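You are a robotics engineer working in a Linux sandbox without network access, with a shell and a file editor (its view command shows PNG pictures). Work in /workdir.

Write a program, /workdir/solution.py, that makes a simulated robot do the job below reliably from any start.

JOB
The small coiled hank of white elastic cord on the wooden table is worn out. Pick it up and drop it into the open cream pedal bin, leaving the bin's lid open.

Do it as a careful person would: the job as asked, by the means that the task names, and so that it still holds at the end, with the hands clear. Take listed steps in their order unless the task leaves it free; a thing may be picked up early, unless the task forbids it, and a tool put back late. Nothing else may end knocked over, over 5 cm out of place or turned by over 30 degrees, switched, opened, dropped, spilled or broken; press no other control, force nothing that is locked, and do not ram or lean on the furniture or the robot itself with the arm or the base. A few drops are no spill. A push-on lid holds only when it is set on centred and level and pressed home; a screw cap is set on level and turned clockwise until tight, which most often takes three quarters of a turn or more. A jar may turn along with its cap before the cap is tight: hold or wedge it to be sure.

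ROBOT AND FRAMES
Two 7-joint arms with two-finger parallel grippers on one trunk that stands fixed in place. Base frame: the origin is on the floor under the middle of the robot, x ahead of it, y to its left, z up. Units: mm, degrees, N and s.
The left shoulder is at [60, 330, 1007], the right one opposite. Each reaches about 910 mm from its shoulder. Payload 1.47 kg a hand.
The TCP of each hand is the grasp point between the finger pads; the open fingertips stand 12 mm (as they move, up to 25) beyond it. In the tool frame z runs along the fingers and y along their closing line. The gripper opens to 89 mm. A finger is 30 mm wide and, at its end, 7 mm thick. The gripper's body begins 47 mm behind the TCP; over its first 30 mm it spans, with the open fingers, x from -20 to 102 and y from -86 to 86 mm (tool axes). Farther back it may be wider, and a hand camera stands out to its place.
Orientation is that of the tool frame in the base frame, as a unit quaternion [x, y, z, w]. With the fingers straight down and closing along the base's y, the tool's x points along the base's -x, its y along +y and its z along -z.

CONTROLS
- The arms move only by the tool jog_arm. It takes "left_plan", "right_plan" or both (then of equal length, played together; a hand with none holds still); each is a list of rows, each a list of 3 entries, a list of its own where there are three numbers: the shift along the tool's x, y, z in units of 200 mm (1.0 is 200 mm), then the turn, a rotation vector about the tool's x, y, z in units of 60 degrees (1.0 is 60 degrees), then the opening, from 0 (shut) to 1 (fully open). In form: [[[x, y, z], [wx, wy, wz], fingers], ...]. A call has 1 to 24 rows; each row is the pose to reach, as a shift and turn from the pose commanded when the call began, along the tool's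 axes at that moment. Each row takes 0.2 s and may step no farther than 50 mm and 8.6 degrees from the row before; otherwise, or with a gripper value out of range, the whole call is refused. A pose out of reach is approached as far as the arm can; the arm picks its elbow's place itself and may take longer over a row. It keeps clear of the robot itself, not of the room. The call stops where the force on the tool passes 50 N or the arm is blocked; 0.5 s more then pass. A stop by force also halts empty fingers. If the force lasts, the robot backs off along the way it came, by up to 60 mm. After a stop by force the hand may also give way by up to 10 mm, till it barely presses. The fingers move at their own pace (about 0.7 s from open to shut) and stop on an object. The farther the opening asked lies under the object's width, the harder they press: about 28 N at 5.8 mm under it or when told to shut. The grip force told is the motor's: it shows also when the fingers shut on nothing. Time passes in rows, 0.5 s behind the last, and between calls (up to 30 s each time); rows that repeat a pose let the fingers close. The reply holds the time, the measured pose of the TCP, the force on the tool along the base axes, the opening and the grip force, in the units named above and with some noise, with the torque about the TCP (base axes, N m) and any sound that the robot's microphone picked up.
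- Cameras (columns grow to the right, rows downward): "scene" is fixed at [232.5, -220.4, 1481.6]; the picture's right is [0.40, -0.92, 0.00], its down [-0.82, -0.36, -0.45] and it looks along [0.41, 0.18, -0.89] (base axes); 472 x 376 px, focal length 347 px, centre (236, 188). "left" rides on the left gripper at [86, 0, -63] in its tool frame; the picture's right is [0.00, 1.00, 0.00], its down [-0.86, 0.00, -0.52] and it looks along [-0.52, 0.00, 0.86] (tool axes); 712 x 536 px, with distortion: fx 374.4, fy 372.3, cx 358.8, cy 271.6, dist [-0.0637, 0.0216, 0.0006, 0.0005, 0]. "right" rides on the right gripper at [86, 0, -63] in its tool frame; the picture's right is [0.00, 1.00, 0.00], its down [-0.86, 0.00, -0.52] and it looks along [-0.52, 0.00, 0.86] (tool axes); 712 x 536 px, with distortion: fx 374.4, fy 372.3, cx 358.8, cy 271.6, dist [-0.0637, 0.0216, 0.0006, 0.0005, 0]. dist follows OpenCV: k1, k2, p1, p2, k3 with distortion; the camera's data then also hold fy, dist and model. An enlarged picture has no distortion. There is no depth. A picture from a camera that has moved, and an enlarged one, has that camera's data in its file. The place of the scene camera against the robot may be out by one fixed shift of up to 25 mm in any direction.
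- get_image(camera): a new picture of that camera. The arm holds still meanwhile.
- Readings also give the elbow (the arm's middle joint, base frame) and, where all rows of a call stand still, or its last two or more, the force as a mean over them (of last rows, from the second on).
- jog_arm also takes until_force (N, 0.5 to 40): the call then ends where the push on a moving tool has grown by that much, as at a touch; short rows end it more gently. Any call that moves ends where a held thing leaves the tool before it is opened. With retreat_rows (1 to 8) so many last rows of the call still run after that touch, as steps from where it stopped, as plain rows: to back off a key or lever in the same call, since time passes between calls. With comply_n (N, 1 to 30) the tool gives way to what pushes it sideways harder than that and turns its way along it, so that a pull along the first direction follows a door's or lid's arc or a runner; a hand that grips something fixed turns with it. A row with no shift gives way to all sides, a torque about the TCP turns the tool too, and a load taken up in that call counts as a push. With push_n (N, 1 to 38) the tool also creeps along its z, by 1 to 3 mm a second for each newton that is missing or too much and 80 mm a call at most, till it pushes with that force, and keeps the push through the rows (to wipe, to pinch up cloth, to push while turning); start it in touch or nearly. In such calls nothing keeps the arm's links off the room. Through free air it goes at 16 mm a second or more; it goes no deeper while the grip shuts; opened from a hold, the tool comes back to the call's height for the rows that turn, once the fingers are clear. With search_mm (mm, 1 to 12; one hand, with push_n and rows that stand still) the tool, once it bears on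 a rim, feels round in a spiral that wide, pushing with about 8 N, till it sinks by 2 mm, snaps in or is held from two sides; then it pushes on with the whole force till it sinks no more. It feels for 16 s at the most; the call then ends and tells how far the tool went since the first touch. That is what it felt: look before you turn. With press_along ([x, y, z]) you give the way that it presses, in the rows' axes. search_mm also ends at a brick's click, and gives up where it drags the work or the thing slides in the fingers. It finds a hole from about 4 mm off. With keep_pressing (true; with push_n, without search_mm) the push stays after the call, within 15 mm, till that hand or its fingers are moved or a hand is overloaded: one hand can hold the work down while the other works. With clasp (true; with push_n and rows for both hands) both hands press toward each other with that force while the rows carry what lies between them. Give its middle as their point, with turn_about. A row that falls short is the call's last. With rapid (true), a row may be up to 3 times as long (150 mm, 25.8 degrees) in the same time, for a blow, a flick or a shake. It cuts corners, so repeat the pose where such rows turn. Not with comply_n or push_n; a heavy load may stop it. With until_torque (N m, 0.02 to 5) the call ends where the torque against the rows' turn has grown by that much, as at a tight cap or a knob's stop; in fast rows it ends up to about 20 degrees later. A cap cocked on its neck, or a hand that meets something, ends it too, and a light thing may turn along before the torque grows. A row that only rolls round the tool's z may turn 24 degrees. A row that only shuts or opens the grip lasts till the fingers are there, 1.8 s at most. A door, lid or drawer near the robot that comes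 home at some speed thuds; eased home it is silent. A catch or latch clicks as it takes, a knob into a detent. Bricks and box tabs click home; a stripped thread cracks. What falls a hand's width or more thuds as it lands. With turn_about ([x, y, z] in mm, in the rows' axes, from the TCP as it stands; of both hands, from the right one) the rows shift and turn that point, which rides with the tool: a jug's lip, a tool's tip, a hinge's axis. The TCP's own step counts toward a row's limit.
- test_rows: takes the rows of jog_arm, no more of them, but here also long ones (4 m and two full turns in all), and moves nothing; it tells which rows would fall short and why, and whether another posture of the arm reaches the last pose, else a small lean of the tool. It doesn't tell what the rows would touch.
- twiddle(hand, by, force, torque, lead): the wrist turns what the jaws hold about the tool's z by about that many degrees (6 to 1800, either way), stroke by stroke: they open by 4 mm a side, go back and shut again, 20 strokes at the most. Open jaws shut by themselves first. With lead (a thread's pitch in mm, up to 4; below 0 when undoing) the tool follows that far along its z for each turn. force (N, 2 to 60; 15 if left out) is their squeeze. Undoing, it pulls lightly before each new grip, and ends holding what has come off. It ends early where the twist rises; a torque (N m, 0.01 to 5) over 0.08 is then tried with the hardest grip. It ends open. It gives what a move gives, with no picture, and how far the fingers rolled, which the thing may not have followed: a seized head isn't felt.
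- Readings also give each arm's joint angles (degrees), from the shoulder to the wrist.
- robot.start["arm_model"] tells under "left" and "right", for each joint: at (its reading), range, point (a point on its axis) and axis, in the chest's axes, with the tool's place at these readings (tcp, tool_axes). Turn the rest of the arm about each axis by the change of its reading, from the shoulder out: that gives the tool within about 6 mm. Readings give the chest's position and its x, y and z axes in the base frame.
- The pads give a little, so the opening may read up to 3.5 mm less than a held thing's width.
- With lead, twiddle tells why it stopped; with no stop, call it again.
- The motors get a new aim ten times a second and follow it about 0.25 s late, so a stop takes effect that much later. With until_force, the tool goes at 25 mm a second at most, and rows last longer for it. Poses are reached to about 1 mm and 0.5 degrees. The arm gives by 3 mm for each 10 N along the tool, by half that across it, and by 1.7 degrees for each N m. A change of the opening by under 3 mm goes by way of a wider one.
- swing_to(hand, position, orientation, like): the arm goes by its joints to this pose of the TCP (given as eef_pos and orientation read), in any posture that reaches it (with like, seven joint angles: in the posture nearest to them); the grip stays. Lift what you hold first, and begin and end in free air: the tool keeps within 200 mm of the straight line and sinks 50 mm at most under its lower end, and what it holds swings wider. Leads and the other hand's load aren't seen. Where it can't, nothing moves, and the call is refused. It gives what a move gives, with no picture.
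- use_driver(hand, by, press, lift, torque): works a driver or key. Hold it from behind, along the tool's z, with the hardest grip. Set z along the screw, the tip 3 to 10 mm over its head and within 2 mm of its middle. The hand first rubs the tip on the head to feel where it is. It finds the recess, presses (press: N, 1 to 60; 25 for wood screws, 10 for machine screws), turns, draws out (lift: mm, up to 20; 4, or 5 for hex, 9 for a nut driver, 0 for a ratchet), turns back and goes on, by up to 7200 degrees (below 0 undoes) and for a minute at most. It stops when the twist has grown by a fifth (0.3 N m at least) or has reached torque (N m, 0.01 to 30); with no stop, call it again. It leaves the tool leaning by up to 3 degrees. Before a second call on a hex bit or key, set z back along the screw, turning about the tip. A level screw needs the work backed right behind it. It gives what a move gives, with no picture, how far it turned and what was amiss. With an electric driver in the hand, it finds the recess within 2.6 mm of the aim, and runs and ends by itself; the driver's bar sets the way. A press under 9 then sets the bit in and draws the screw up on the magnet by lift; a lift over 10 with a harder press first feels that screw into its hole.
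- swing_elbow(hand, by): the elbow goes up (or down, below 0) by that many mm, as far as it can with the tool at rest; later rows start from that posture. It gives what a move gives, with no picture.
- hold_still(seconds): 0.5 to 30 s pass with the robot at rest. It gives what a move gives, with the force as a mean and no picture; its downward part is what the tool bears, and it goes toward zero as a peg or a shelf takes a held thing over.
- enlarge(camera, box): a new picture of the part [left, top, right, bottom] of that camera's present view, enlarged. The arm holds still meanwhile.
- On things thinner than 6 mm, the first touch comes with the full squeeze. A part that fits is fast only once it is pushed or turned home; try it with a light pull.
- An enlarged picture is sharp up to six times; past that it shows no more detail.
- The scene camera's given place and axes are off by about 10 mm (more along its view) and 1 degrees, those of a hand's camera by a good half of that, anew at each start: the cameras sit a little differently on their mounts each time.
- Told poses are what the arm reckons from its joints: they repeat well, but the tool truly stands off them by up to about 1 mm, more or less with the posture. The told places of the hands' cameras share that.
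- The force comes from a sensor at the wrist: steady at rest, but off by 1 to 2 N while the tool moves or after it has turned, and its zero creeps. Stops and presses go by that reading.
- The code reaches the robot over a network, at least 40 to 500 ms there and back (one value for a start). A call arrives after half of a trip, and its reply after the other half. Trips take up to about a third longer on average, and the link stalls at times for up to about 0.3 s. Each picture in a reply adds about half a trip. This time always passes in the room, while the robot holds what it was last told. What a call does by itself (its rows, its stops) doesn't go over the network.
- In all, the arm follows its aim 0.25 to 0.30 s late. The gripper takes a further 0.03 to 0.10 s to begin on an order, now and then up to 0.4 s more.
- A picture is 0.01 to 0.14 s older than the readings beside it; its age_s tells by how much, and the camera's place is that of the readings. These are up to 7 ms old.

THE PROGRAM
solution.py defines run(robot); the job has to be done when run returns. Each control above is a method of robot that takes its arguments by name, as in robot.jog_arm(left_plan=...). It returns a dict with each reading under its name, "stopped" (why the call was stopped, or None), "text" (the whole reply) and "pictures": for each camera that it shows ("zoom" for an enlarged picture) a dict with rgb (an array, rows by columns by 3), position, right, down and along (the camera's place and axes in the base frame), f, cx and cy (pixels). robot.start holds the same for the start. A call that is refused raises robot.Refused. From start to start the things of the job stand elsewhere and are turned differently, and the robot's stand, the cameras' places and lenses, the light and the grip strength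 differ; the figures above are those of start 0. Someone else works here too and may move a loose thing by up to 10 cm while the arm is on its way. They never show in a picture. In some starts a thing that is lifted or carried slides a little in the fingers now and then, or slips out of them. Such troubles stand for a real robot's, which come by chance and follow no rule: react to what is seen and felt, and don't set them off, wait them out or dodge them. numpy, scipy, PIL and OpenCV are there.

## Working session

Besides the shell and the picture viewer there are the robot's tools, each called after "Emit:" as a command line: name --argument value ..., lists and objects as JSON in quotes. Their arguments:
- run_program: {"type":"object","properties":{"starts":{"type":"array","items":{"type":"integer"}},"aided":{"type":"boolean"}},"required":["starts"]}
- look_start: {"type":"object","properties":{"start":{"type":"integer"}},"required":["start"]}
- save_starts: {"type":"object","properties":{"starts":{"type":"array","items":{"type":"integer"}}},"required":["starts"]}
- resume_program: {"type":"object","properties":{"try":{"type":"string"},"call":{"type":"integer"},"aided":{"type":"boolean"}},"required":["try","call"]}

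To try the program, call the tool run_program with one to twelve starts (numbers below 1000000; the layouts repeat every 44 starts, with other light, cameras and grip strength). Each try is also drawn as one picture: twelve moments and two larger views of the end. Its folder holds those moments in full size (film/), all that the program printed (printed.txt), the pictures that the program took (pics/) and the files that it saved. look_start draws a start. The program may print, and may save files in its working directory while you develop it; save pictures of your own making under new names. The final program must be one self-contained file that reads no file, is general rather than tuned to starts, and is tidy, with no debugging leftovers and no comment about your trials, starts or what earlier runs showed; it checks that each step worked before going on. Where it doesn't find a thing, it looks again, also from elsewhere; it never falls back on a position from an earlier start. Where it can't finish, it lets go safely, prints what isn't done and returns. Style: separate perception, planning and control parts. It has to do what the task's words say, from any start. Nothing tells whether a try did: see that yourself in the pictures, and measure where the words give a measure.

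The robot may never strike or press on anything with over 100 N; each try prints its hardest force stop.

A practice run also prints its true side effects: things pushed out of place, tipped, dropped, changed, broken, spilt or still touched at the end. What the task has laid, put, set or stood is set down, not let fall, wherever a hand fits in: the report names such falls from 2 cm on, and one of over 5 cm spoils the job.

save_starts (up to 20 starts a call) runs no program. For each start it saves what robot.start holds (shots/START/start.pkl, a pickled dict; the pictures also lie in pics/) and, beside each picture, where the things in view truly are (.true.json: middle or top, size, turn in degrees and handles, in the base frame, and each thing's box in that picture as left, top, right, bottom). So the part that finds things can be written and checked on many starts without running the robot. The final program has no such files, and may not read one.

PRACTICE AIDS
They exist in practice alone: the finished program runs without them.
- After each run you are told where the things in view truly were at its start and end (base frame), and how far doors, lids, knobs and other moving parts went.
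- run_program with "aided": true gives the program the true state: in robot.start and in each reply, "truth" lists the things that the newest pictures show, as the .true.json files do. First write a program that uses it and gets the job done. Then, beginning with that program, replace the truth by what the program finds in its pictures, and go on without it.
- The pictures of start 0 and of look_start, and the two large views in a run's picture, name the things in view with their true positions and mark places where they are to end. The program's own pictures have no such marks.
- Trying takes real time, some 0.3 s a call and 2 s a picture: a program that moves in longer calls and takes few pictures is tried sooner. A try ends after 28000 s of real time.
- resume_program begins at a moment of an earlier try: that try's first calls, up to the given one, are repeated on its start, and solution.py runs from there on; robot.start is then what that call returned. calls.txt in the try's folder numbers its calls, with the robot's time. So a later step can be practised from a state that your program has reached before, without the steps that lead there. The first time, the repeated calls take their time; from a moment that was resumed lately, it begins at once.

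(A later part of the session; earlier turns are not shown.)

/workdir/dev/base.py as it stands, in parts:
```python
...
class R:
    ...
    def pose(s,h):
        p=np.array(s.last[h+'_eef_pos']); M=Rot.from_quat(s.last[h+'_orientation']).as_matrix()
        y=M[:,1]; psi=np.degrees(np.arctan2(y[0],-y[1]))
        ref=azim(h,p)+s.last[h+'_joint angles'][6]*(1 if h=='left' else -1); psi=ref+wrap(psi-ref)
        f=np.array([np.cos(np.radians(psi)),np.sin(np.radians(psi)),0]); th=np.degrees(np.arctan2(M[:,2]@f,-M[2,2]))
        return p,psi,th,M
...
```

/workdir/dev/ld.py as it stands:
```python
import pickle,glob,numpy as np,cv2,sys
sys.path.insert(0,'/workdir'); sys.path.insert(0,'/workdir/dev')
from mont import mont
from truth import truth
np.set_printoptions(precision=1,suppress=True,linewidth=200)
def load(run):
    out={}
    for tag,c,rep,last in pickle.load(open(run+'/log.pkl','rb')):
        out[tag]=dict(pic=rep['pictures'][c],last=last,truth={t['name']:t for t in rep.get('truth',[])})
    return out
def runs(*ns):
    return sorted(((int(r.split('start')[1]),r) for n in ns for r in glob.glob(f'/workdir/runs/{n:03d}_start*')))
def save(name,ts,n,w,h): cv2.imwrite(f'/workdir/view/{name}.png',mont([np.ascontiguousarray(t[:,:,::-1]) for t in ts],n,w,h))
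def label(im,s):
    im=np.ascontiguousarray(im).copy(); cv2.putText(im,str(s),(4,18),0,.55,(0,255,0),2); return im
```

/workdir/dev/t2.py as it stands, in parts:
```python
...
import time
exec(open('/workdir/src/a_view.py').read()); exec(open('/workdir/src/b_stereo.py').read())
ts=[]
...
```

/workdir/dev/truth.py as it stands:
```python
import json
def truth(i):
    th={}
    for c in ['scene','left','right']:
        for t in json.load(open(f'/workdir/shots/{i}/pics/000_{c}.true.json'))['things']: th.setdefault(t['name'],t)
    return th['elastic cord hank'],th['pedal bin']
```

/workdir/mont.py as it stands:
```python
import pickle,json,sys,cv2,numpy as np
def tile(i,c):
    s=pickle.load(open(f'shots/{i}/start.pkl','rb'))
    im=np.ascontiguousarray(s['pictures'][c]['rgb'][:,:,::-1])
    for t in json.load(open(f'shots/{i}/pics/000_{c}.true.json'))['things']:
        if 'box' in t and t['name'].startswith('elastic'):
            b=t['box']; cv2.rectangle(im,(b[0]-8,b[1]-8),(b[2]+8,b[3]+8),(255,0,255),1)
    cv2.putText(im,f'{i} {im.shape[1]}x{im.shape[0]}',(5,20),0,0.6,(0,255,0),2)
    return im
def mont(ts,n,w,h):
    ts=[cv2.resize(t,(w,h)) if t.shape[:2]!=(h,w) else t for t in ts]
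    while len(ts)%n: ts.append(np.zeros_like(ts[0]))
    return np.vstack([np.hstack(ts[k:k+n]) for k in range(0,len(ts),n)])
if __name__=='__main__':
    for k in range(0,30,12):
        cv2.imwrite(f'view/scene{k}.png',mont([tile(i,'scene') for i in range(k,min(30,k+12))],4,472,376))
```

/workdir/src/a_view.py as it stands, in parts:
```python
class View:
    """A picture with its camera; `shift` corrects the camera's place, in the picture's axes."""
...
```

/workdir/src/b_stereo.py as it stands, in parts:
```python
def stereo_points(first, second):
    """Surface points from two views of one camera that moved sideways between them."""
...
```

View /workdir/view/a.png

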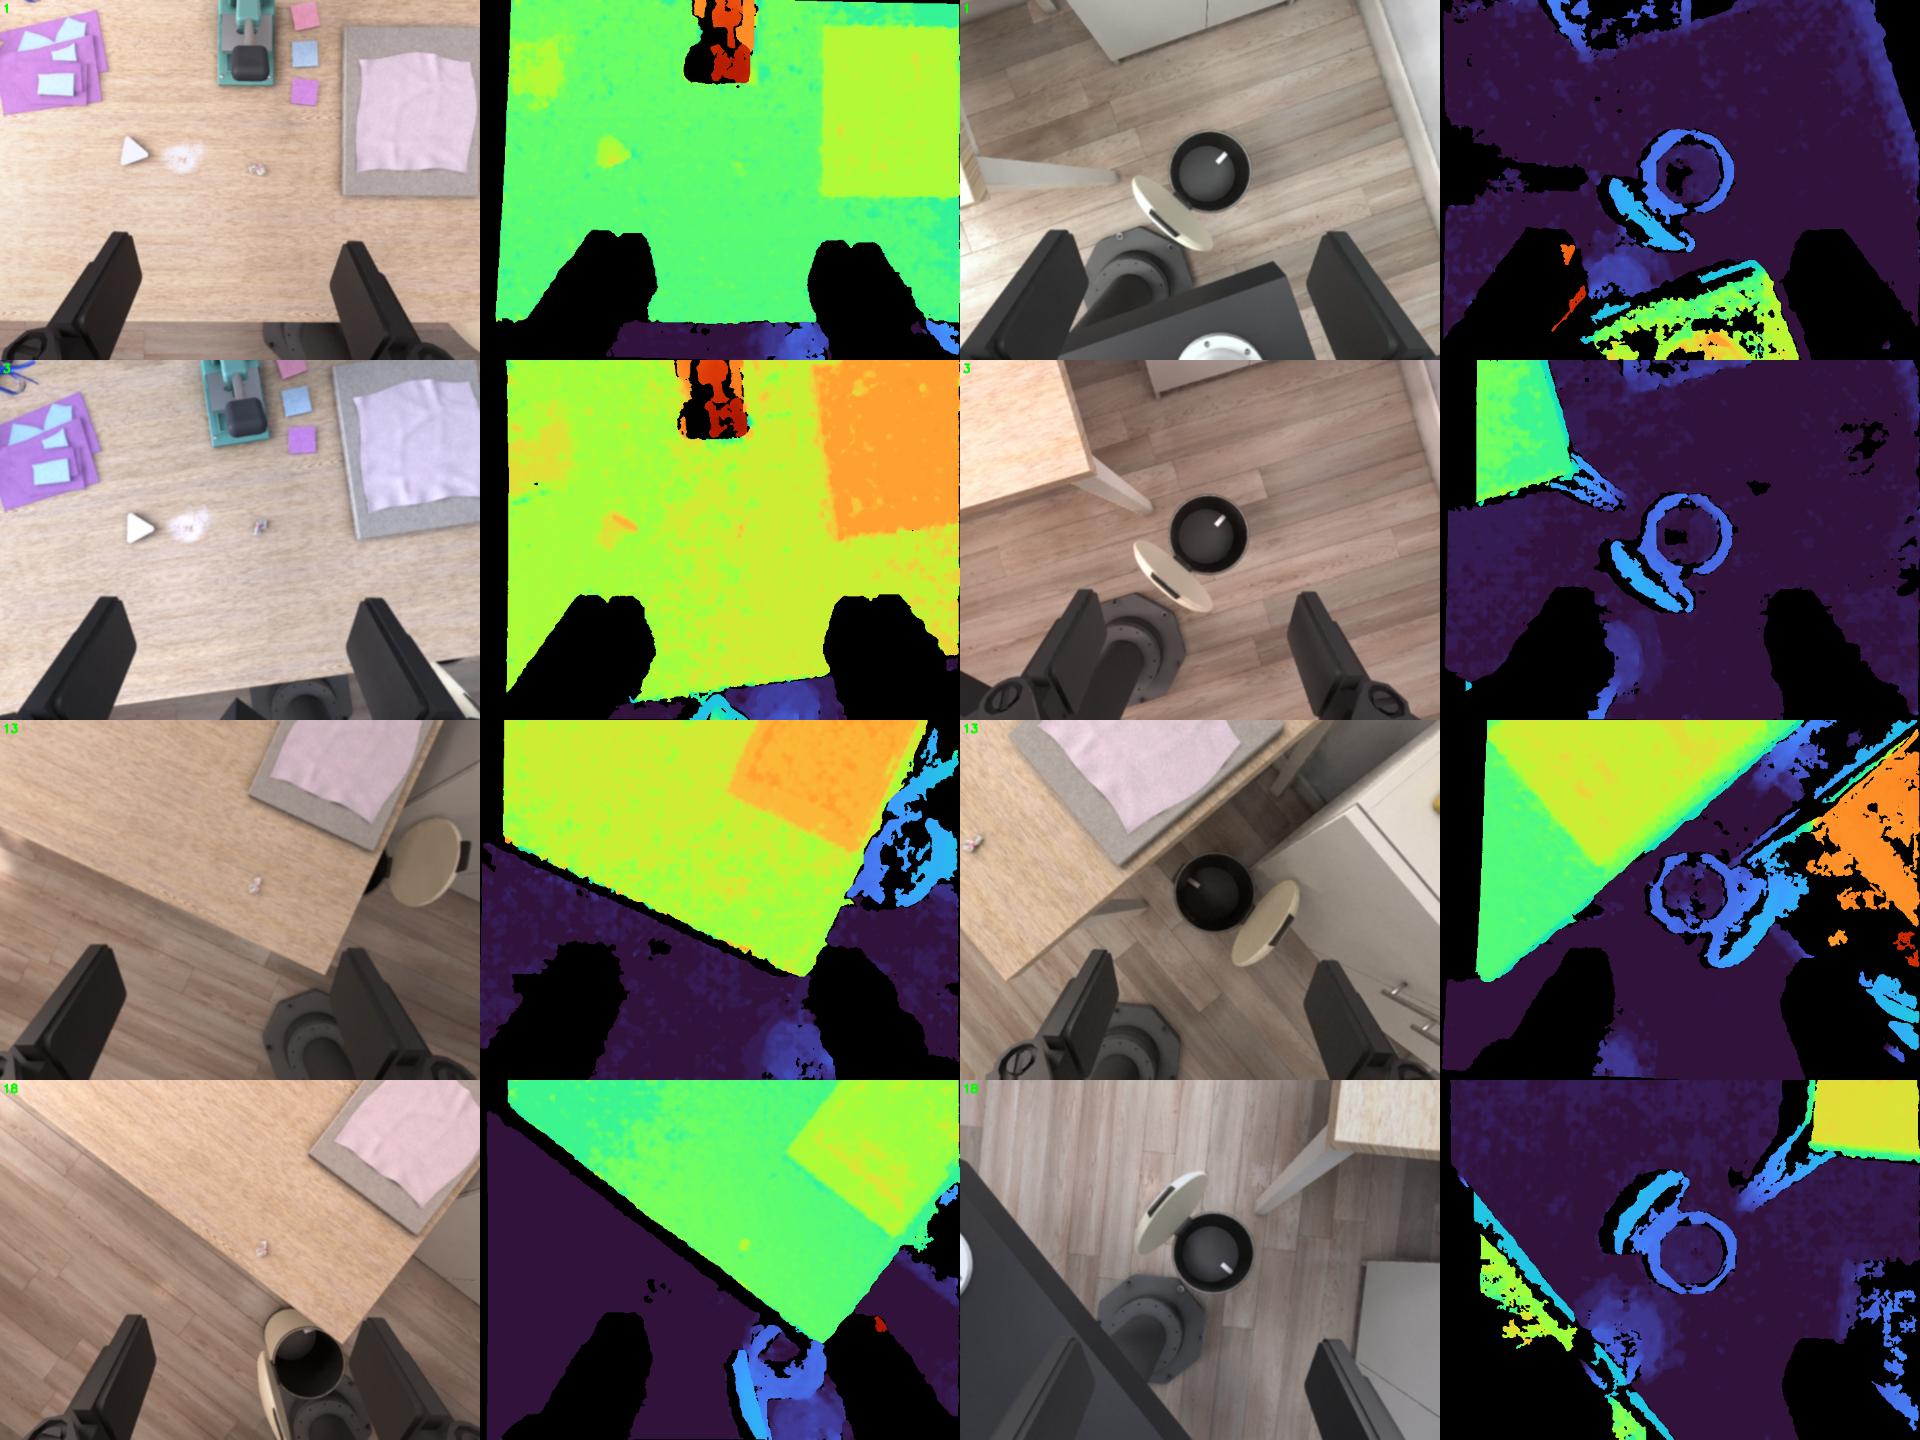

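```bash
cd /workdir/dev; cat > t3.py <<'E'
from ld import *
exec(open('/workdir/src/a_view.py').read()); exec(open('/workdir/src/b_stereo.py').read().replace('-80','-400'))
ts=[]
for i,r in runs(25):
    D=load(r)
    for k in ('hank','bin'):
        A,B=View(D[k+'A']['pic']),View(D[k+'B']['pic'])
        P,g,im=stereo_points(A,B)
        z=P[...,2]; zz=z[g&(abs(z-750)<35)]; zf=z[g&(z<150)]
        h='left' if k=='hank' else 'right'
        print(i,k,np.percentile(zz,[25,50]) if len(zz) else 0,np.percentile(zf,[10,50,90]),D[k+'A']['pic']['age_s'],D[k+'B']['pic']['age_s'],(A.axes@B.axes.T)[[0,0,1],[1,2,2]]*573, np.array(D[k+'B']['last'][h+'_joint angles'])-D[k+'A']['last'][h+'_joint angles'])
    if 'touch' in D:
        ts.append(label(cv2.resize(D['pre']['pic']['rgb'][290:440,200:520],None,fx=2,fy=2,interpolation=cv2.INTER_CUBIC),f"{i} {D['pre']['last']['left_finger_gap']}"))
save('a',ts,3,640,300)
E
python t3.py
```

```text
0 hank [749.1 750.1] [-31.3  -2.1  52.4] 0.046 0.034 [-3.6 -0.  -0.4] [ -4.5   0.1  -2.2  -0.1   5.6   0.  -10. ]
0 bin [732.5 735.2] [-33.9 -25.1  16.9] 0.034 0.038 [ 3.3  3.7 -0.7] [ 0.9 -0.9  8.8  0.  -0.6 -0.4  9.8]
1 hank [742.6 743.5] [-34.8   3.8 106.9] 0.045 0.033 [ 0.6  5.  -7.5] [ -2.3  -0.6  -5.    1.2   5.6  -1.4 -10.6]
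1 bin [744.4 748.7] [-7.5  2.6 48.4] 0.046 0.024 [-4.9 -2.3 -1.4] [ 7.9 -3.6 12.5 -0.5  7.   2.2 11.5]
3 hank [751.6 756. ] [-18.1  48.6 142.9] 0.027 0.027 [-5.3  1.1 -0.5] [-0.3 -0.4 -8.   0.   1.2  0.  -9.6]
3 bin [739.7 742.5] [-18.7  -2.3  35. ] 0.05 0.04 [ 0.3 -0.3 -0.8] [ 1.  -0.8  5.8  0.3 -5.2 -0.5 11.1]
4 hank [755.2 757.9] [-24.8  10.8  31.1] 0.022 0.034 [ 5.2 -4.  -2.5] [-5.2 -0.4 -0.6  0.6  3.5 -0.5 -7. ]
4 bin [735.  756.1] [-12.7  19.2  31. ] 0.03 0.019 [ 0.4  0.2 -0.5] [ 1.3 -1.4  8.5  0.2 -0.1 -0.1  9.7]
6 hank [753.9 756.3] [ 3.5 25.  55.5] 0.045 0.042 [ 0.2  5.1 -3.9] [-4.5 -0.5 -2.2  0.7  6.1 -0.8 -9.7]
6 bin [750.3 751.4] [-26.7  -7.   25.8] 0.038 0.044 [ 3.8  2.1 -4.3] [ 0.8 -1.4  6.7  0.5 -3.7 -1.1 10.3]
7 hank [751.6 753.6] [-41.4   5.9  55.3] 0.036 0.022 [-0.1 -0.2 -0.1] [-5.3  0.1  0.   0.3  3.6 -0.3 -6.9]
7 bin [730.4 732.2] [-16.1  -6.2  29.9] 0.037 0.041 [-1.7 -1.  -5.3] [ 2.6 -0.9  9.2  0.4  2.2 -0.8  9.8]
8 hank [739.4 740. ] [-62.2 -26.4 -17.5] 0.109 0.112 [-2.7  0.1 -0.1] [ -4.4  -0.1  -2.    0.2   5.7  -0.7 -10.1]
8 bin [725.9 726.8] [-28.4 -15.   32.7] 0.108 0.114 [-0.4  0.2 -0.2] [ 3.9 -0.2  2.3  0.3 -8.1 -0.5 12.7]
12 hank [744.9 746.9] [-7.8 16.4 34.3] 0.025 0.029 [-0.1  0.1  0.2] [-5.3  0.2 -0.1 -0.5  3.7  0.3 -7. ]
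12 bin [728.3 730.3] [-30.   -8.2  24. ] 0.029 0.046 [-0.7 -4.9  0.2] [ 4.2 -0.9  9.3 -0.1  3.5  0.3  9.8]
13 hank [753.3 756.3] [-23.    2.3  41.4] 0.033 0.018 [-0.3 -2.  -3.4] [-5.5 -0.1 -0.2  0.4  3.8 -0.4 -7.5]
13 bin [742.  751.5] [-29.3 -16.2  35.2] 0.038 0.046 [ 2.9 -0.1 -0.6] [ 5.  -0.7  1.2  0.8 -7.4 -0.5 11.4]
15 hank [744.6 748.6] [-21.5  -1.1  59. ] 0.027 0.023 [-0.3  3.5  3.5] [-2.  -0.4 -9.1 -0.2 -2.2  0.5 -8.7]
15 bin [741.8 755.9] [-34.9 -10.7  45.4] 0.042 0.041 [ 0.3  0.  -0.1] [ 1.3 -1.5  8.3  0.1 -0.4 -0.1 10.1]
16 hank [746.5 748.1] [-52.1 -17.9  10.6] 0.041 0.037 [-3.9 -3.4 -4.4] [-5.6 -0.2  0.5  0.6  3.1 -0.9 -7. ]
16 bin [751.3 752. ] [-24.9  -6.6  46.7] 0.029 0.025 [-0.6  0.1 -4.8] [ 1.  -2.   6.7  0.8 -2.5 -1.1 10.1]
18 hank [742.4 743.6] [-22.2 -11.9  12.6] 0.03 0.04 [-2.1  0.   1. ] [-5.7 -0.1 -0.3 -0.1  4.8  0.3 -8.7]
18 bin [749.1 758.7] [-9.8 10.2 42.7] 0.035 0.026 [-0.4 -0.7 -0.5] [ 0.8 -1.9  7.1  0.  -1.7 -0.3  9.5]
```

View /workdir/view/a.png

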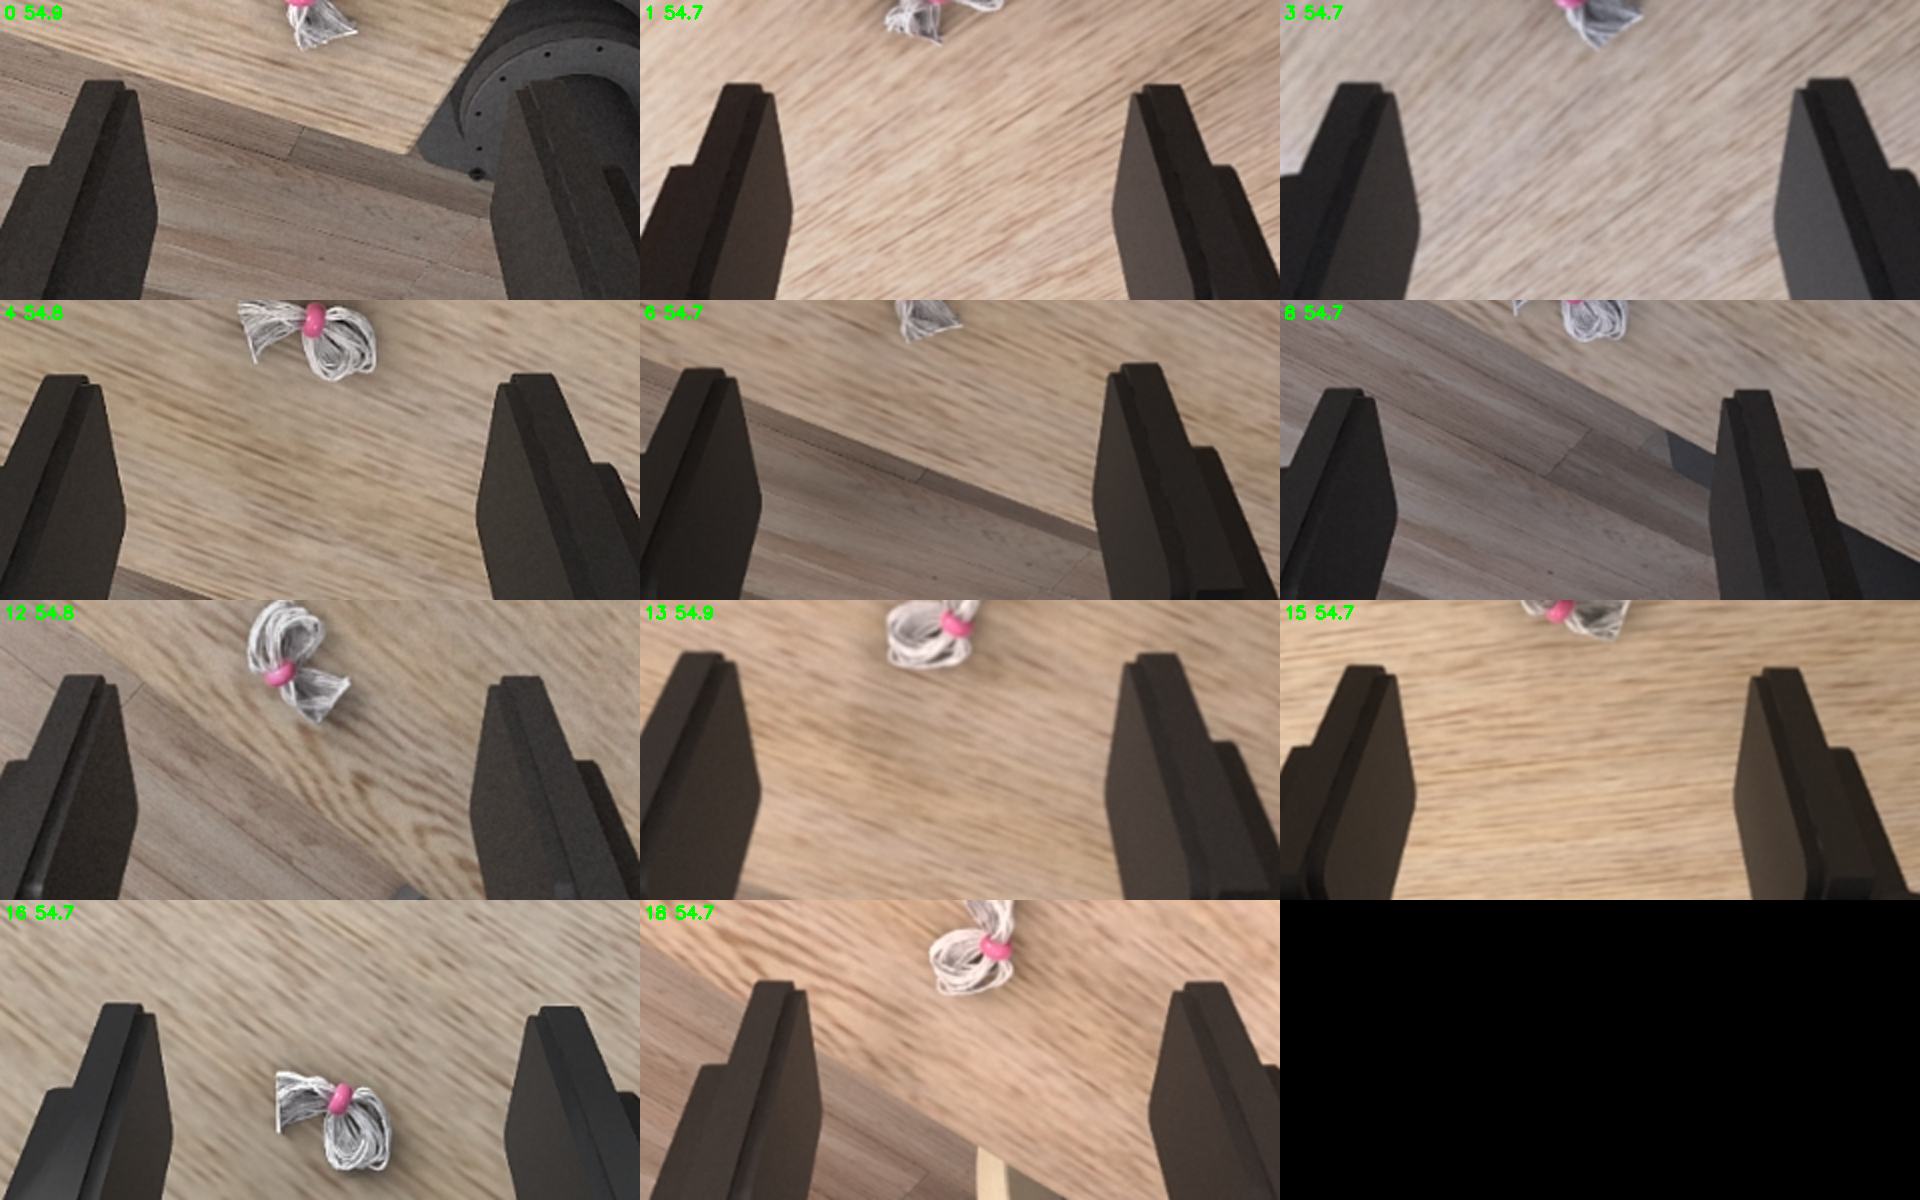

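```bash
cd /workdir; cat > src/0_head.py <<'E'
"""Pick up the hank of elastic cord and drop it into the open pedal bin.

Perception finds the hank, the bin and the relief of the room in the pictures. Planning chooses the
hand, the grasp and the way to the bin. Control moves the arms and checks every step.
Lengths are in mm and angles in degrees, in the robot's base frame unless said otherwise.
"""
from dataclasses import dataclass, replace

import cv2
import numpy as np
from scipy import ndimage
from scipy.spatial.transform import Rotation

# The hank lying flat, about its middle: a loop and a cut tail, tied by a pink band.
HANK_OUTLINE = np.array([
    (-14.6, -6.1), (-2.5, -11.9), (-2.9, -6.7), (-2.2, 0.5), (2.5, -2.9), (7.9, -4.6), (10.6, -3.7), (14.6, 4.6),
    (13.0, 8.0), (8.9, 10.6), (4.0, 11.9), (-0.8, 10.9), (-2.8, 7.7), (-5.3, 6.2), (-5.3, 3.5), (-9.8, 1.1)])
HANK_BAND = np.array([-2.5, 3.8])
HANK_THICKNESS = 7.0
TAIL_NORMAL = 62.0  # closing along this direction lays one pad flat on the cut tail

BIN_RADIUS = 125.0
BIN_HEIGHT = 345.0
BIN_BOTTOM = 25.0
LID_OFFSET = 148.0  # from the bin's axis to the middle of the upright lid
LID_LEVEL = 474.0
USUAL_TABLE_HEIGHT = 750.0  # only aims the first look

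FULL_GAP = 88.9
OPEN_GAP = 55.0
FINGER_WIDTH = 30.0
TIP_OPEN = 22.6  # fingertips beyond the TCP at OPEN_GAP
TIP_SHUT = 25.2  # and when shut on the hank
UP = np.array([0.0, 0.0, 1.0])


def wrap(angle, period=360.0):
    return (angle + period / 2) % period - period / 2


def level(angle):
    """Horizontal unit vectors at these angles from the x axis."""
    angle = np.radians(angle)
    return np.stack([np.cos(angle), np.sin(angle), np.zeros_like(angle)], -1)


def bearing(origin, target):
    return np.degrees(np.arctan2(target[1] - origin[1], target[0] - origin[0]))


def span(a, b):
    """Horizontal distance."""
    return np.linalg.norm(np.asarray(a)[..., :2] - np.asarray(b)[..., :2], axis=-1)


def at_height(point, z):
    return np.array([point[0], point[1], z], float)


# ---------------------------------------------------------------------------------------------- perception

E
cat > src/c_hank.py <<'E'
@dataclass
class Hank:
    centre: np.ndarray
    yaw: float
    side: int  # 1 the usual way up, -1 turned over
    score: float = 0.0

    def place(self, shape):
        """Base-frame x and y of points given about the hank's middle."""
        return self.centre[:2] + turned(shape, self.yaw, self.side)


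def turned(shape, yaw, side):
    return shape[..., :1] * level(yaw)[:2] + side * shape[..., 1:] * level(yaw + 90)[:2]


def pinkness(colours):
    log = np.log(colours + 15)
    return log[..., 0] + log[..., 2] - 2 * log[..., 1]


def band_spots(view, around, radius, count):
    """Places of the strongest small pink spots on the level of `around`."""
    step = max(radius / 400, 0.6)
    grid = level_grid(around, radius, step)
    colours = cv2.GaussianBlur(view.colours(grid), (0, 0), 1.2 / step)
    pink = pinkness(colours)
    size = int(15 / step) | 1
    strength = cv2.morphologyEx(pink, cv2.MORPH_TOPHAT, np.ones((size, size), np.uint8))
    strength *= view.sees(grid) & (colours[..., 0] > colours[..., 2]) & (span(grid, around) < radius)
    rows, columns = np.nonzero((strength == ndimage.maximum_filter(strength, 2 * size)) & (strength > 0.06))
    order = np.argsort(-strength[rows, columns])[:count]
    return grid[rows[order], columns[order]]


def fit_hank(view, spot):
    """Best pose of the hank's outline round a pink spot.

    The score is the share of the outline's pattern that colour and texture explain, whatever the hank lies on.
    """
    step, slack = 0.5, 7
    grid = level_grid(spot, 27, step)
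    colours = view.colours(grid)
    log = np.log(cv2.GaussianBlur(colours, (0, 0), 1.2) + 15)
    detail = np.abs(np.log(colours[..., 1] + 15) - log[..., 1])
    features = np.dstack([log, np.sqrt(cv2.GaussianBlur(detail, (0, 0), 1.5))])
    distance = span(grid, spot)
    used = (distance > 4.5) & (distance < 27) & view.sees(grid) & ~view.shows_fingers(grid)
    if used.sum() < 4000:
        return None
    samples = features[used] - features[used].mean(0)
    spread, directions = np.linalg.eigh(samples.T @ samples / len(samples))
    planes = np.zeros((5, *used.shape), np.float32)
    planes[:4, used] = (samples @ directions / np.sqrt(spread + 2e-5)).T
    planes[4] = used
    middle = len(used) // 2 - slack

    def trial(yaw, side):
        pattern = np.zeros((2 * middle + 1,) * 2, np.float32)
        corners = turned(HANK_OUTLINE - HANK_BAND, yaw, side) / step + middle
        cv2.fillPoly(pattern, [np.round(corners * 16).astype(np.int32)], 1.0, shift=4)
        means = np.array([cv2.matchTemplate(plane, pattern, cv2.TM_CCORR) for plane in planes]) / len(samples)
        scores = (means[:4] ** 2).sum(0) / np.maximum(means[4] * (1 - means[4]), 0.06)
        row, column = np.unravel_index(scores.argmax(), scores.shape)
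        band = spot + step * np.array([column - slack, row - slack, 0])
        return Hank(band - np.r_[turned(HANK_BAND, yaw, side), 0], yaw, side, float(scores.max()))

    best = max((trial(yaw, side) for yaw in range(0, 360, 12) for side in (1, -1)), key=lambda hank: hank.score)
    return max((trial(best.yaw + turn, best.side) for turn in range(-8, 9, 2)), key=lambda hank: hank.score)


def find_hank(view, around, radius):
    fits = [fit_hank(view, spot) for spot in band_spots(view, around, radius, 3)]
    return max((hank for hank in fits if hank and hank.score > 0.0), key=lambda hank: hank.score, default=None)
E
cat > src/a_view.py <<'E'
class View:
    """A picture with its camera. For a hand camera, `tool` is the tool's pose and `shift` its mounting error."""

    def __init__(self, picture, tool=None, shift=(0.0, 0.0, 0.0)):
        self.rgb = np.ascontiguousarray(picture["rgb"])
        self.axes = np.array([picture["right"], picture["down"], picture["along"]], float)
        self.told_origin = np.array(picture["position"], float)
        self.focal = np.array([picture["f"], picture.get("fy", picture["f"])], float)
        self.centre = np.array([picture["cx"], picture["cy"]], float)
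        self.dist = np.array(picture.get("dist", np.zeros(5)), float)
        self.size = np.array(self.rgb.shape[1::-1])
        self.tool = tool
        self.shift = np.array(shift, float)

    @property
    def origin(self):
        return self.told_origin + self.shift @ self.axes

    def project(self, points):
        """Pixels of base-frame points, far outside the picture for those behind or beside the lens."""
        local = (np.asarray(points, float) - self.origin) @ self.axes.T
        depth = np.maximum(local[..., 2], 1e-6)
        x, y = local[..., 0] / depth, local[..., 1] / depth
        r2 = x * x + y * y
        k1, k2, p1, p2, k3 = self.dist
        gain = 1 + r2 * (k1 + r2 * (k2 + r2 * k3))
        u = x * gain + 2 * p1 * x * y + p2 * (r2 + 2 * x * x)
        v = y * gain + 2 * p2 * x * y + p1 * (r2 + 2 * y * y)
        return np.where((r2 < 4)[..., None], np.stack([u, v], -1) * self.focal + self.centre, -1e4)

    def sees(self, points, border=0):
        pixels = self.project(points)
        return np.all((pixels >= border) & (pixels <= self.size - 1 - border), axis=-1)

    def sample(self, image, points):
        """Values of an image of this view at a two-dimensional array of base-frame points."""
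        return cv2.remap(image, self.project(points).astype(np.float32), None, cv2.INTER_LINEAR,
                         borderMode=cv2.BORDER_REPLICATE)

    def colours(self, points):
        return self.sample(self.rgb.astype(np.float32), points)

    def shows_fingers(self, points, margin=1.5):
        """Which of the points lie behind the camera's own opened fingers."""
        mask = np.zeros(self.rgb.shape[:2], np.uint8)
        if self.tool is not None:
            inner, half = OPEN_GAP / 2 - margin, FINGER_WIDTH / 2 + margin
            section = [(inner, TIP_OPEN + margin), (inner + 8 + 2 * margin, TIP_OPEN + margin),
                       (inner + 24 + 2 * margin, -6), (inner + 55, -30), (inner, -30)]
            for side in (1, -1):
                corners = self.tool.carry([(x, side * y, z) for x in (half, -half) for y, z in section])
                cv2.fillConvexPoly(mask, cv2.convexHull(self.project(corners).astype(np.int32)), 255)
        return self.sample(mask, points) > 0


def level_grid(centre, half, step):
    """A square of points on the level of `centre`, with x along the columns and y along the rows."""
    offsets = np.arange(-round(half / step), round(half / step) + 1) * step
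    x, y = np.meshgrid(centre[0] + offsets, centre[1] + offsets)
    return np.stack([x, y, np.full(x.shape, float(centre[2]))], -1)


def mounting_error(views):
    """How far a hand camera sits from its told place, from the outline of the dark fingertips in its views."""
    view = views[-1]
    brightest = np.max([np.log(other.rgb.mean(2, dtype=np.float32) + 10) for other in views], axis=0)
    brightest = cv2.GaussianBlur(brightest, (0, 0), 1.0)
    pad, back, half = OPEN_GAP / 2, OPEN_GAP / 2 + 7.5, FINGER_WIDTH / 2
    edges = [((x, pad, TIP_OPEN - 0.5), (0, -1, 0)) for x in np.linspace(-11, 12, 6)]
    edges += [((half, y, TIP_OPEN), (0.7, 0, 0.7)) for y in np.linspace(pad + 2.5, back - 1, 6)]
    edges += [((half, back, z), (0, 1, 0)) for z in np.linspace(TIP_OPEN - 11, TIP_OPEN - 2, 4)]
    edges = np.array(edges)
    points, outward = np.concatenate([edges, edges * (1, -1, 1)]).transpose(1, 0, 2)
    shift, contrast = np.zeros(3), 0.0
    for reach, step, depth in ((18, 1.2, 1.2), (1.5, 0.25, 0.6)):
        offsets = np.arange(-reach, reach + step / 2, step)
        shifts = shift + np.stack(np.meshgrid(offsets, offsets, offsets), -1).reshape(-1, 3)
        moved = ((shifts - view.shift) @ view.axes)[:, None]
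        outside, inside = (view.sample(brightest, view.tool.carry(points + way * outward) - moved) for way in (depth, -depth))
        contrasts = np.minimum(outside - inside, 1.3).mean(1)
        shift, contrast = shifts[contrasts.argmax()], contrasts.max()
    return shift if contrast > 0.3 else None


E
cat > src/p_pose.py <<'E'
@dataclass
class Pose:
    """A tool pose with a level closing line: the fingers point down and lean by `tilt` toward `heading`."""
    point: np.ndarray
    heading: float
    tilt: float

    @property
    def axes(self):
        return Rotation.from_euler("ZY", [self.heading, -self.tilt], degrees=True).as_matrix() * (1, -1, -1)

    def carry(self, points):
        """Base-frame places of points given in the tool frame."""
        return self.point + np.asarray(points, float) @ self.axes.T

E
cat > dev/lib.py <<'E'
from ld import *
import time
from dataclasses import dataclass, replace
for f in sorted(glob.glob('/workdir/src/[0a-q]*.py')): exec(compile(open(f).read(),f,'exec'))
class Tool:
    def __init__(s,last,h): s.point=np.array(last[h+'_eef_pos']); s.axes=Rotation.from_quat(last[h+'_orientation']).as_matrix()
    def carry(s,p): return s.point+np.asarray(p,float)@s.axes.T
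def V(d,h=None,shift=(0,0,0)): return View(d['pic'],Tool(d['last'],h) if h else None,shift)
HK='elastic cord hank'
E
cat > dev/t4.py <<'E'
from lib import *
ts=[];E={}
for i,r in runs(25):
    D=load(r); t=time.time(); sh=mounting_error([V(D[k],'left') for k in ('pre','touch') if k in D]); out=f'{i} {sh} {time.time()-t:.1f}s'
    for k in ('szoom','hankB','hzoom','pre','touch'):
        if k not in D or HK not in D[k]['truth']: continue
        v=V(D[k],'left' if k in('pre','touch') else None,sh if k!='szoom' else (0,0,0)); T=D[k]['truth'][HK]; C=np.array(T['centre'])+[0,0,.5]
        h=find_hank(v,C,130); e=(h.centre-C); M=Tool(D[k]['last'],'left').axes; y=M[:,1]; f=np.cross(y,[0,0,-1.]); 
        out+=f" | {k} {e@f:.1f} {e@y:.1f} {wrap(h.yaw-T['yaw']):.0f} {h.side} {h.score:.2f}"; E.setdefault(k,[]).append((e@f,e@y))
        if k=='touch':
            im=v.rgb.copy(); 
            for p in v.project(np.c_[h.place(HANK_OUTLINE),np.full(len(HANK_OUTLINE),C[2])]): cv2.circle(im,tuple(int(a) for a in p),2,(0,255,0),-1)
            g=level_grid(C,150,1.); m=v.shows_fingers(g); px=v.project(g[m^ndimage.binary_erosion(m)]).astype(int); px=px[(px>0).all(1)&(px<v.size).all(1)]; im[px[:,1],px[:,0]]=(255,0,0)
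            ts.append(label(im[270:,110:610],i))
    print(out)
for k,e in E.items(): print(k,np.mean(e,0),np.std(e,0))
save('a',ts,3,500,266)
E
cd dev; python t4.py
```

```text
0 [-0.3 -0.5  1.4] 0.3s | szoom -11.3 -11.4 3 1 0.77 | hankB 0.2 1.1 -3 1 0.78 | hzoom -0.8 1.8 3 1 0.84 | pre 2.2 0.2 5 1 0.81 | touch 3.3 -1.0 5 1 0.79
1 [ 1.4 -1.9 -4.1] 0.2s | szoom 16.6 -11.4 0 1 0.83 | hankB 4.4 -2.6 2 1 0.82 | hzoom 3.7 -1.9 2 1 0.88 | pre 3.0 -0.4 0 1 0.86 | touch 3.2 0.0 0 1 0.84
3 [1.7 0.9 8.4] 0.2s | szoom 4.7 -15.2 2 1 0.83 | hankB 2.5 1.1 -4 1 0.81 | hzoom 1.9 1.9 2 1 0.87 | pre 2.0 -0.4 2 1 0.85 | touch 2.4 -0.4 2 1 0.81
4 [2.6 1.9 8.1] 0.2s | szoom 19.6 10.8 0 1 0.86 | hankB 2.7 -5.1 -2 1 0.82 | hzoom 2.6 -4.3 2 1 0.87 | pre 3.0 -0.1 0 1 0.85 | touch 3.1 0.1 -4 1 0.84
6 [6.  1.7 0. ] 0.1s | szoom -14.9 -33.5 0 1 0.84 | hankB 1.2 -4.1 2 1 0.78 | hzoom 0.7 -3.9 2 1 0.86 | pre 1.6 -1.2 2 1 0.84 | touch 2.2 -0.3 2 1 0.81
7 [ 1.7 -4.6  3.8] 0.2s | szoom -0.9 13.6 1 1 0.88 | hankB -1.0 -1.1 1 1 0.81 | hzoom -1.9 -0.3 1 1 0.87 | pre 1.2 -0.0 1 1 0.84
8 [ 7.9 -2.2 -6.2] 0.2s | szoom 21.8 -1.1 2 1 0.85 | hankB 2.8 -1.0 0 1 0.77 | hzoom 2.3 -0.1 2 1 0.85 | pre 1.7 -0.3 -2 1 0.81 | touch 3.1 0.0 -2 1 0.78
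12 [1.9 0.9 0.9] 0.2s | szoom 5.5 7.1 5 1 0.78 | hankB -0.5 -3.0 5 1 0.75 | hzoom -0.9 -2.7 1 1 0.84 | pre 1.3 -1.1 5 1 0.79 | touch 2.2 -0.7 5 1 0.73
13 [4.8 4.1 4.5] 0.2s | szoom 2.6 -25.8 -2 1 0.84 | hankB 5.3 1.2 0 1 0.82 | hzoom 4.0 1.2 0 1 0.88 | pre 3.4 0.5 0 1 0.84 | touch 3.8 0.1 0 1 0.81Traceback (most recent call last):
  File "/workdir/dev/t4.py", line 8, in <module>
    h=find_hank(v,C,130); e=(h.centre-C); M=Tool(D[k]['last'],'left').axes; y=M[:,1]; f=np.cross(y,[0,0,-1.]);
                             ^^^^^^^^
AttributeError: 'NoneType' object has no attribute 'centre'
```

View /workdir/view/a.png

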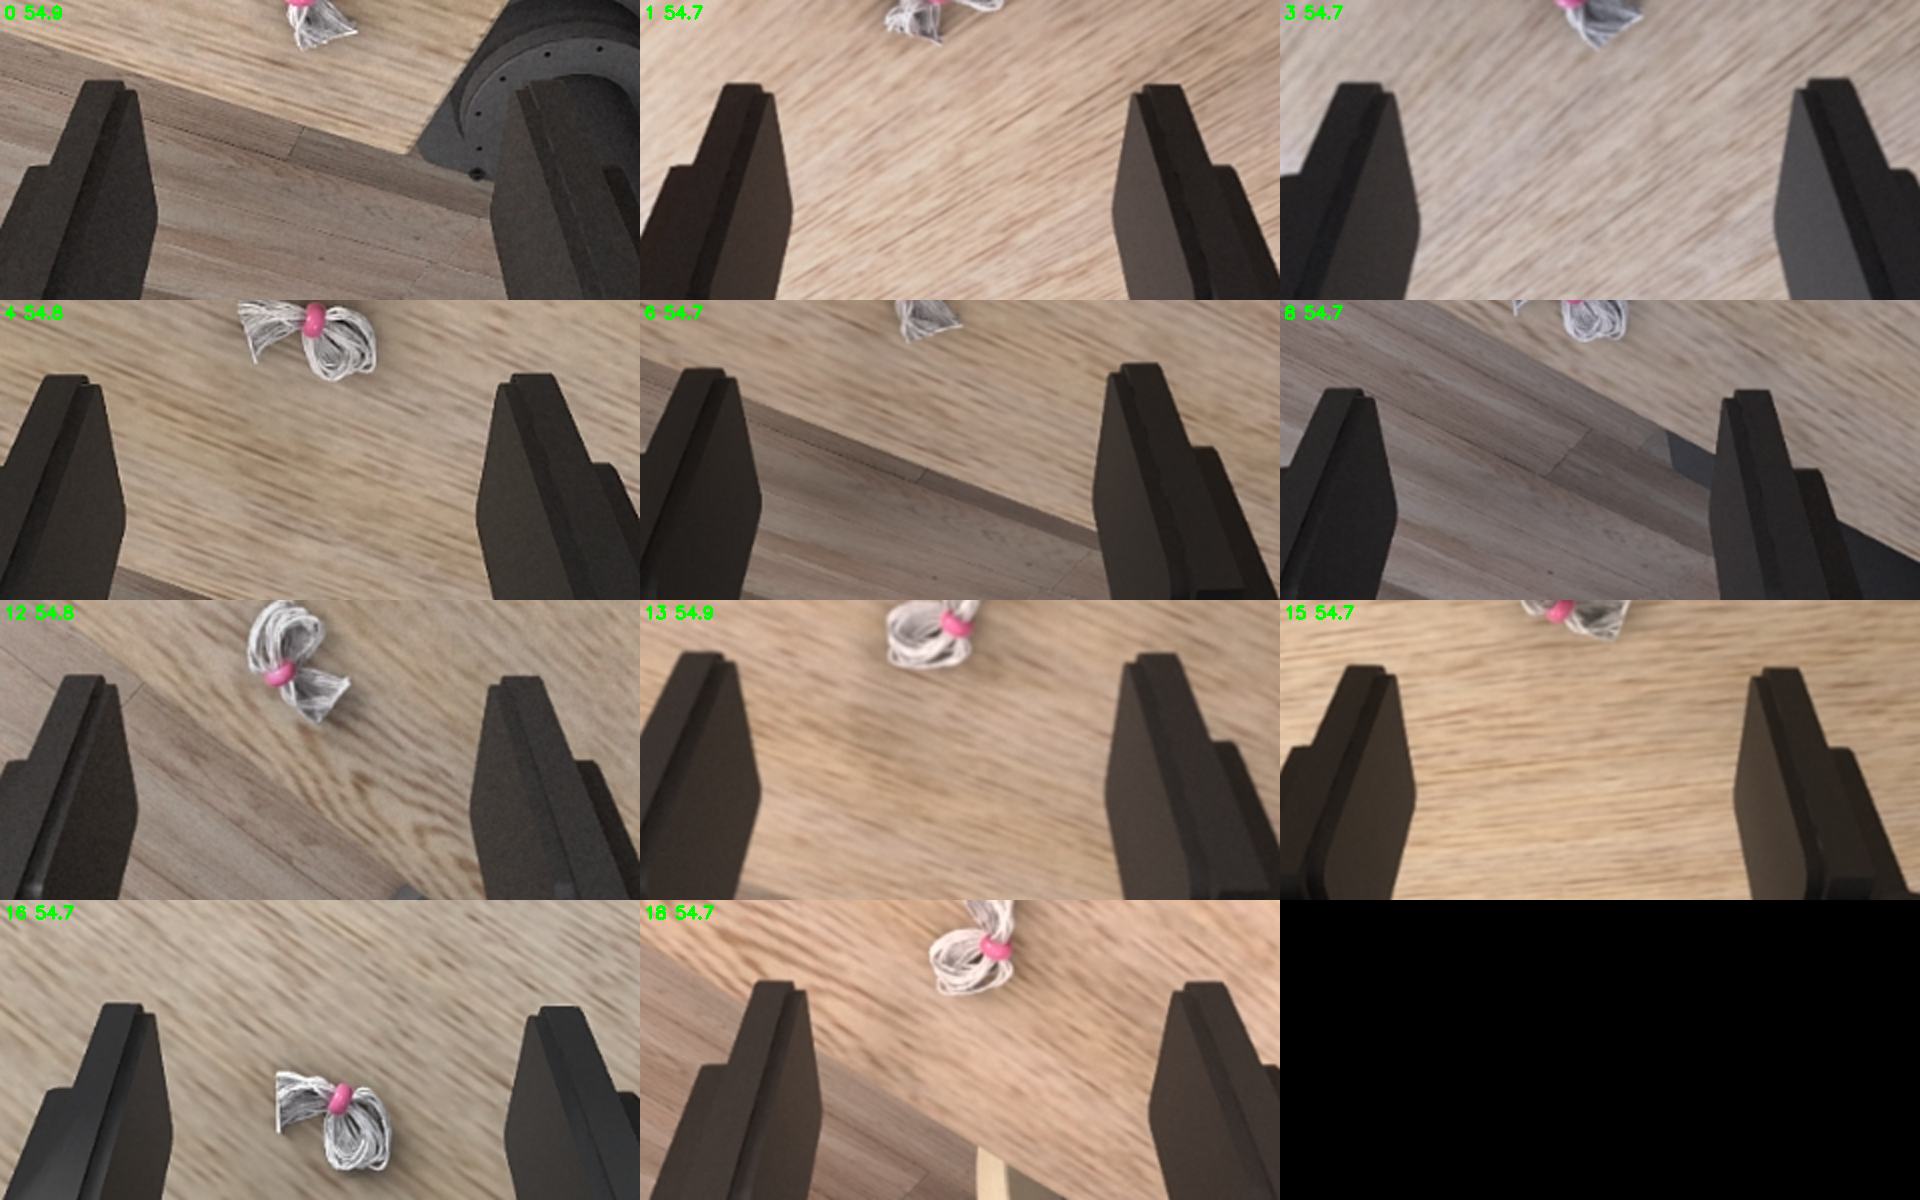

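```bash
cd /workdir/dev; sed -i 's/h=find_hank(v,C,130); e=/h=find_hank(v,C,130)\n        if h is None: out+=f" | {k} NONE {C}"; ts.append(label(v.rgb,k)); continue\n        e=/' t4.py; python t4.py | tail -8
```

```text
15 [ 4.8  0.2 -5.6] 0.2s | szoom -15.6 -9.4 1 1 0.86 | hankB -2.5 -2.4 1 1 0.84 | hzoom -2.9 -1.6 1 1 0.90 | pre 1.1 0.1 -1 1 0.83 | touch NONE [428.  219.  753.5]
16 [-2.7 -3.6  0.7] 0.1s | szoom 15.2 6.9 2 1 0.84 | hankB 1.9 3.0 2 1 0.82 | hzoom 1.4 3.6 2 1 0.87 | pre 1.4 0.9 0 1 0.87 | touch 1.3 0.3 0 1 0.88
18 [-5.3 -0.5 -1. ] 0.2s | szoom -17.3 -0.8 1 1 0.81 | hankB 2.1 -2.6 1 1 0.77 | hzoom 1.6 -1.7 1 1 0.86 | pre 2.6 -0.2 1 1 0.81 | touch 3.6 -0.4 1 1 0.77
szoom [ 2.2 -5.8] [13.7 14. ]
hankB [ 1.6 -1.3] [2.1 2.3]
hzoom [ 1.  -0.7] [2.1 2.3]
pre [ 2.  -0.2] [0.8 0.6]
touch [ 2.8 -0.2] [0.7 0.4]
```

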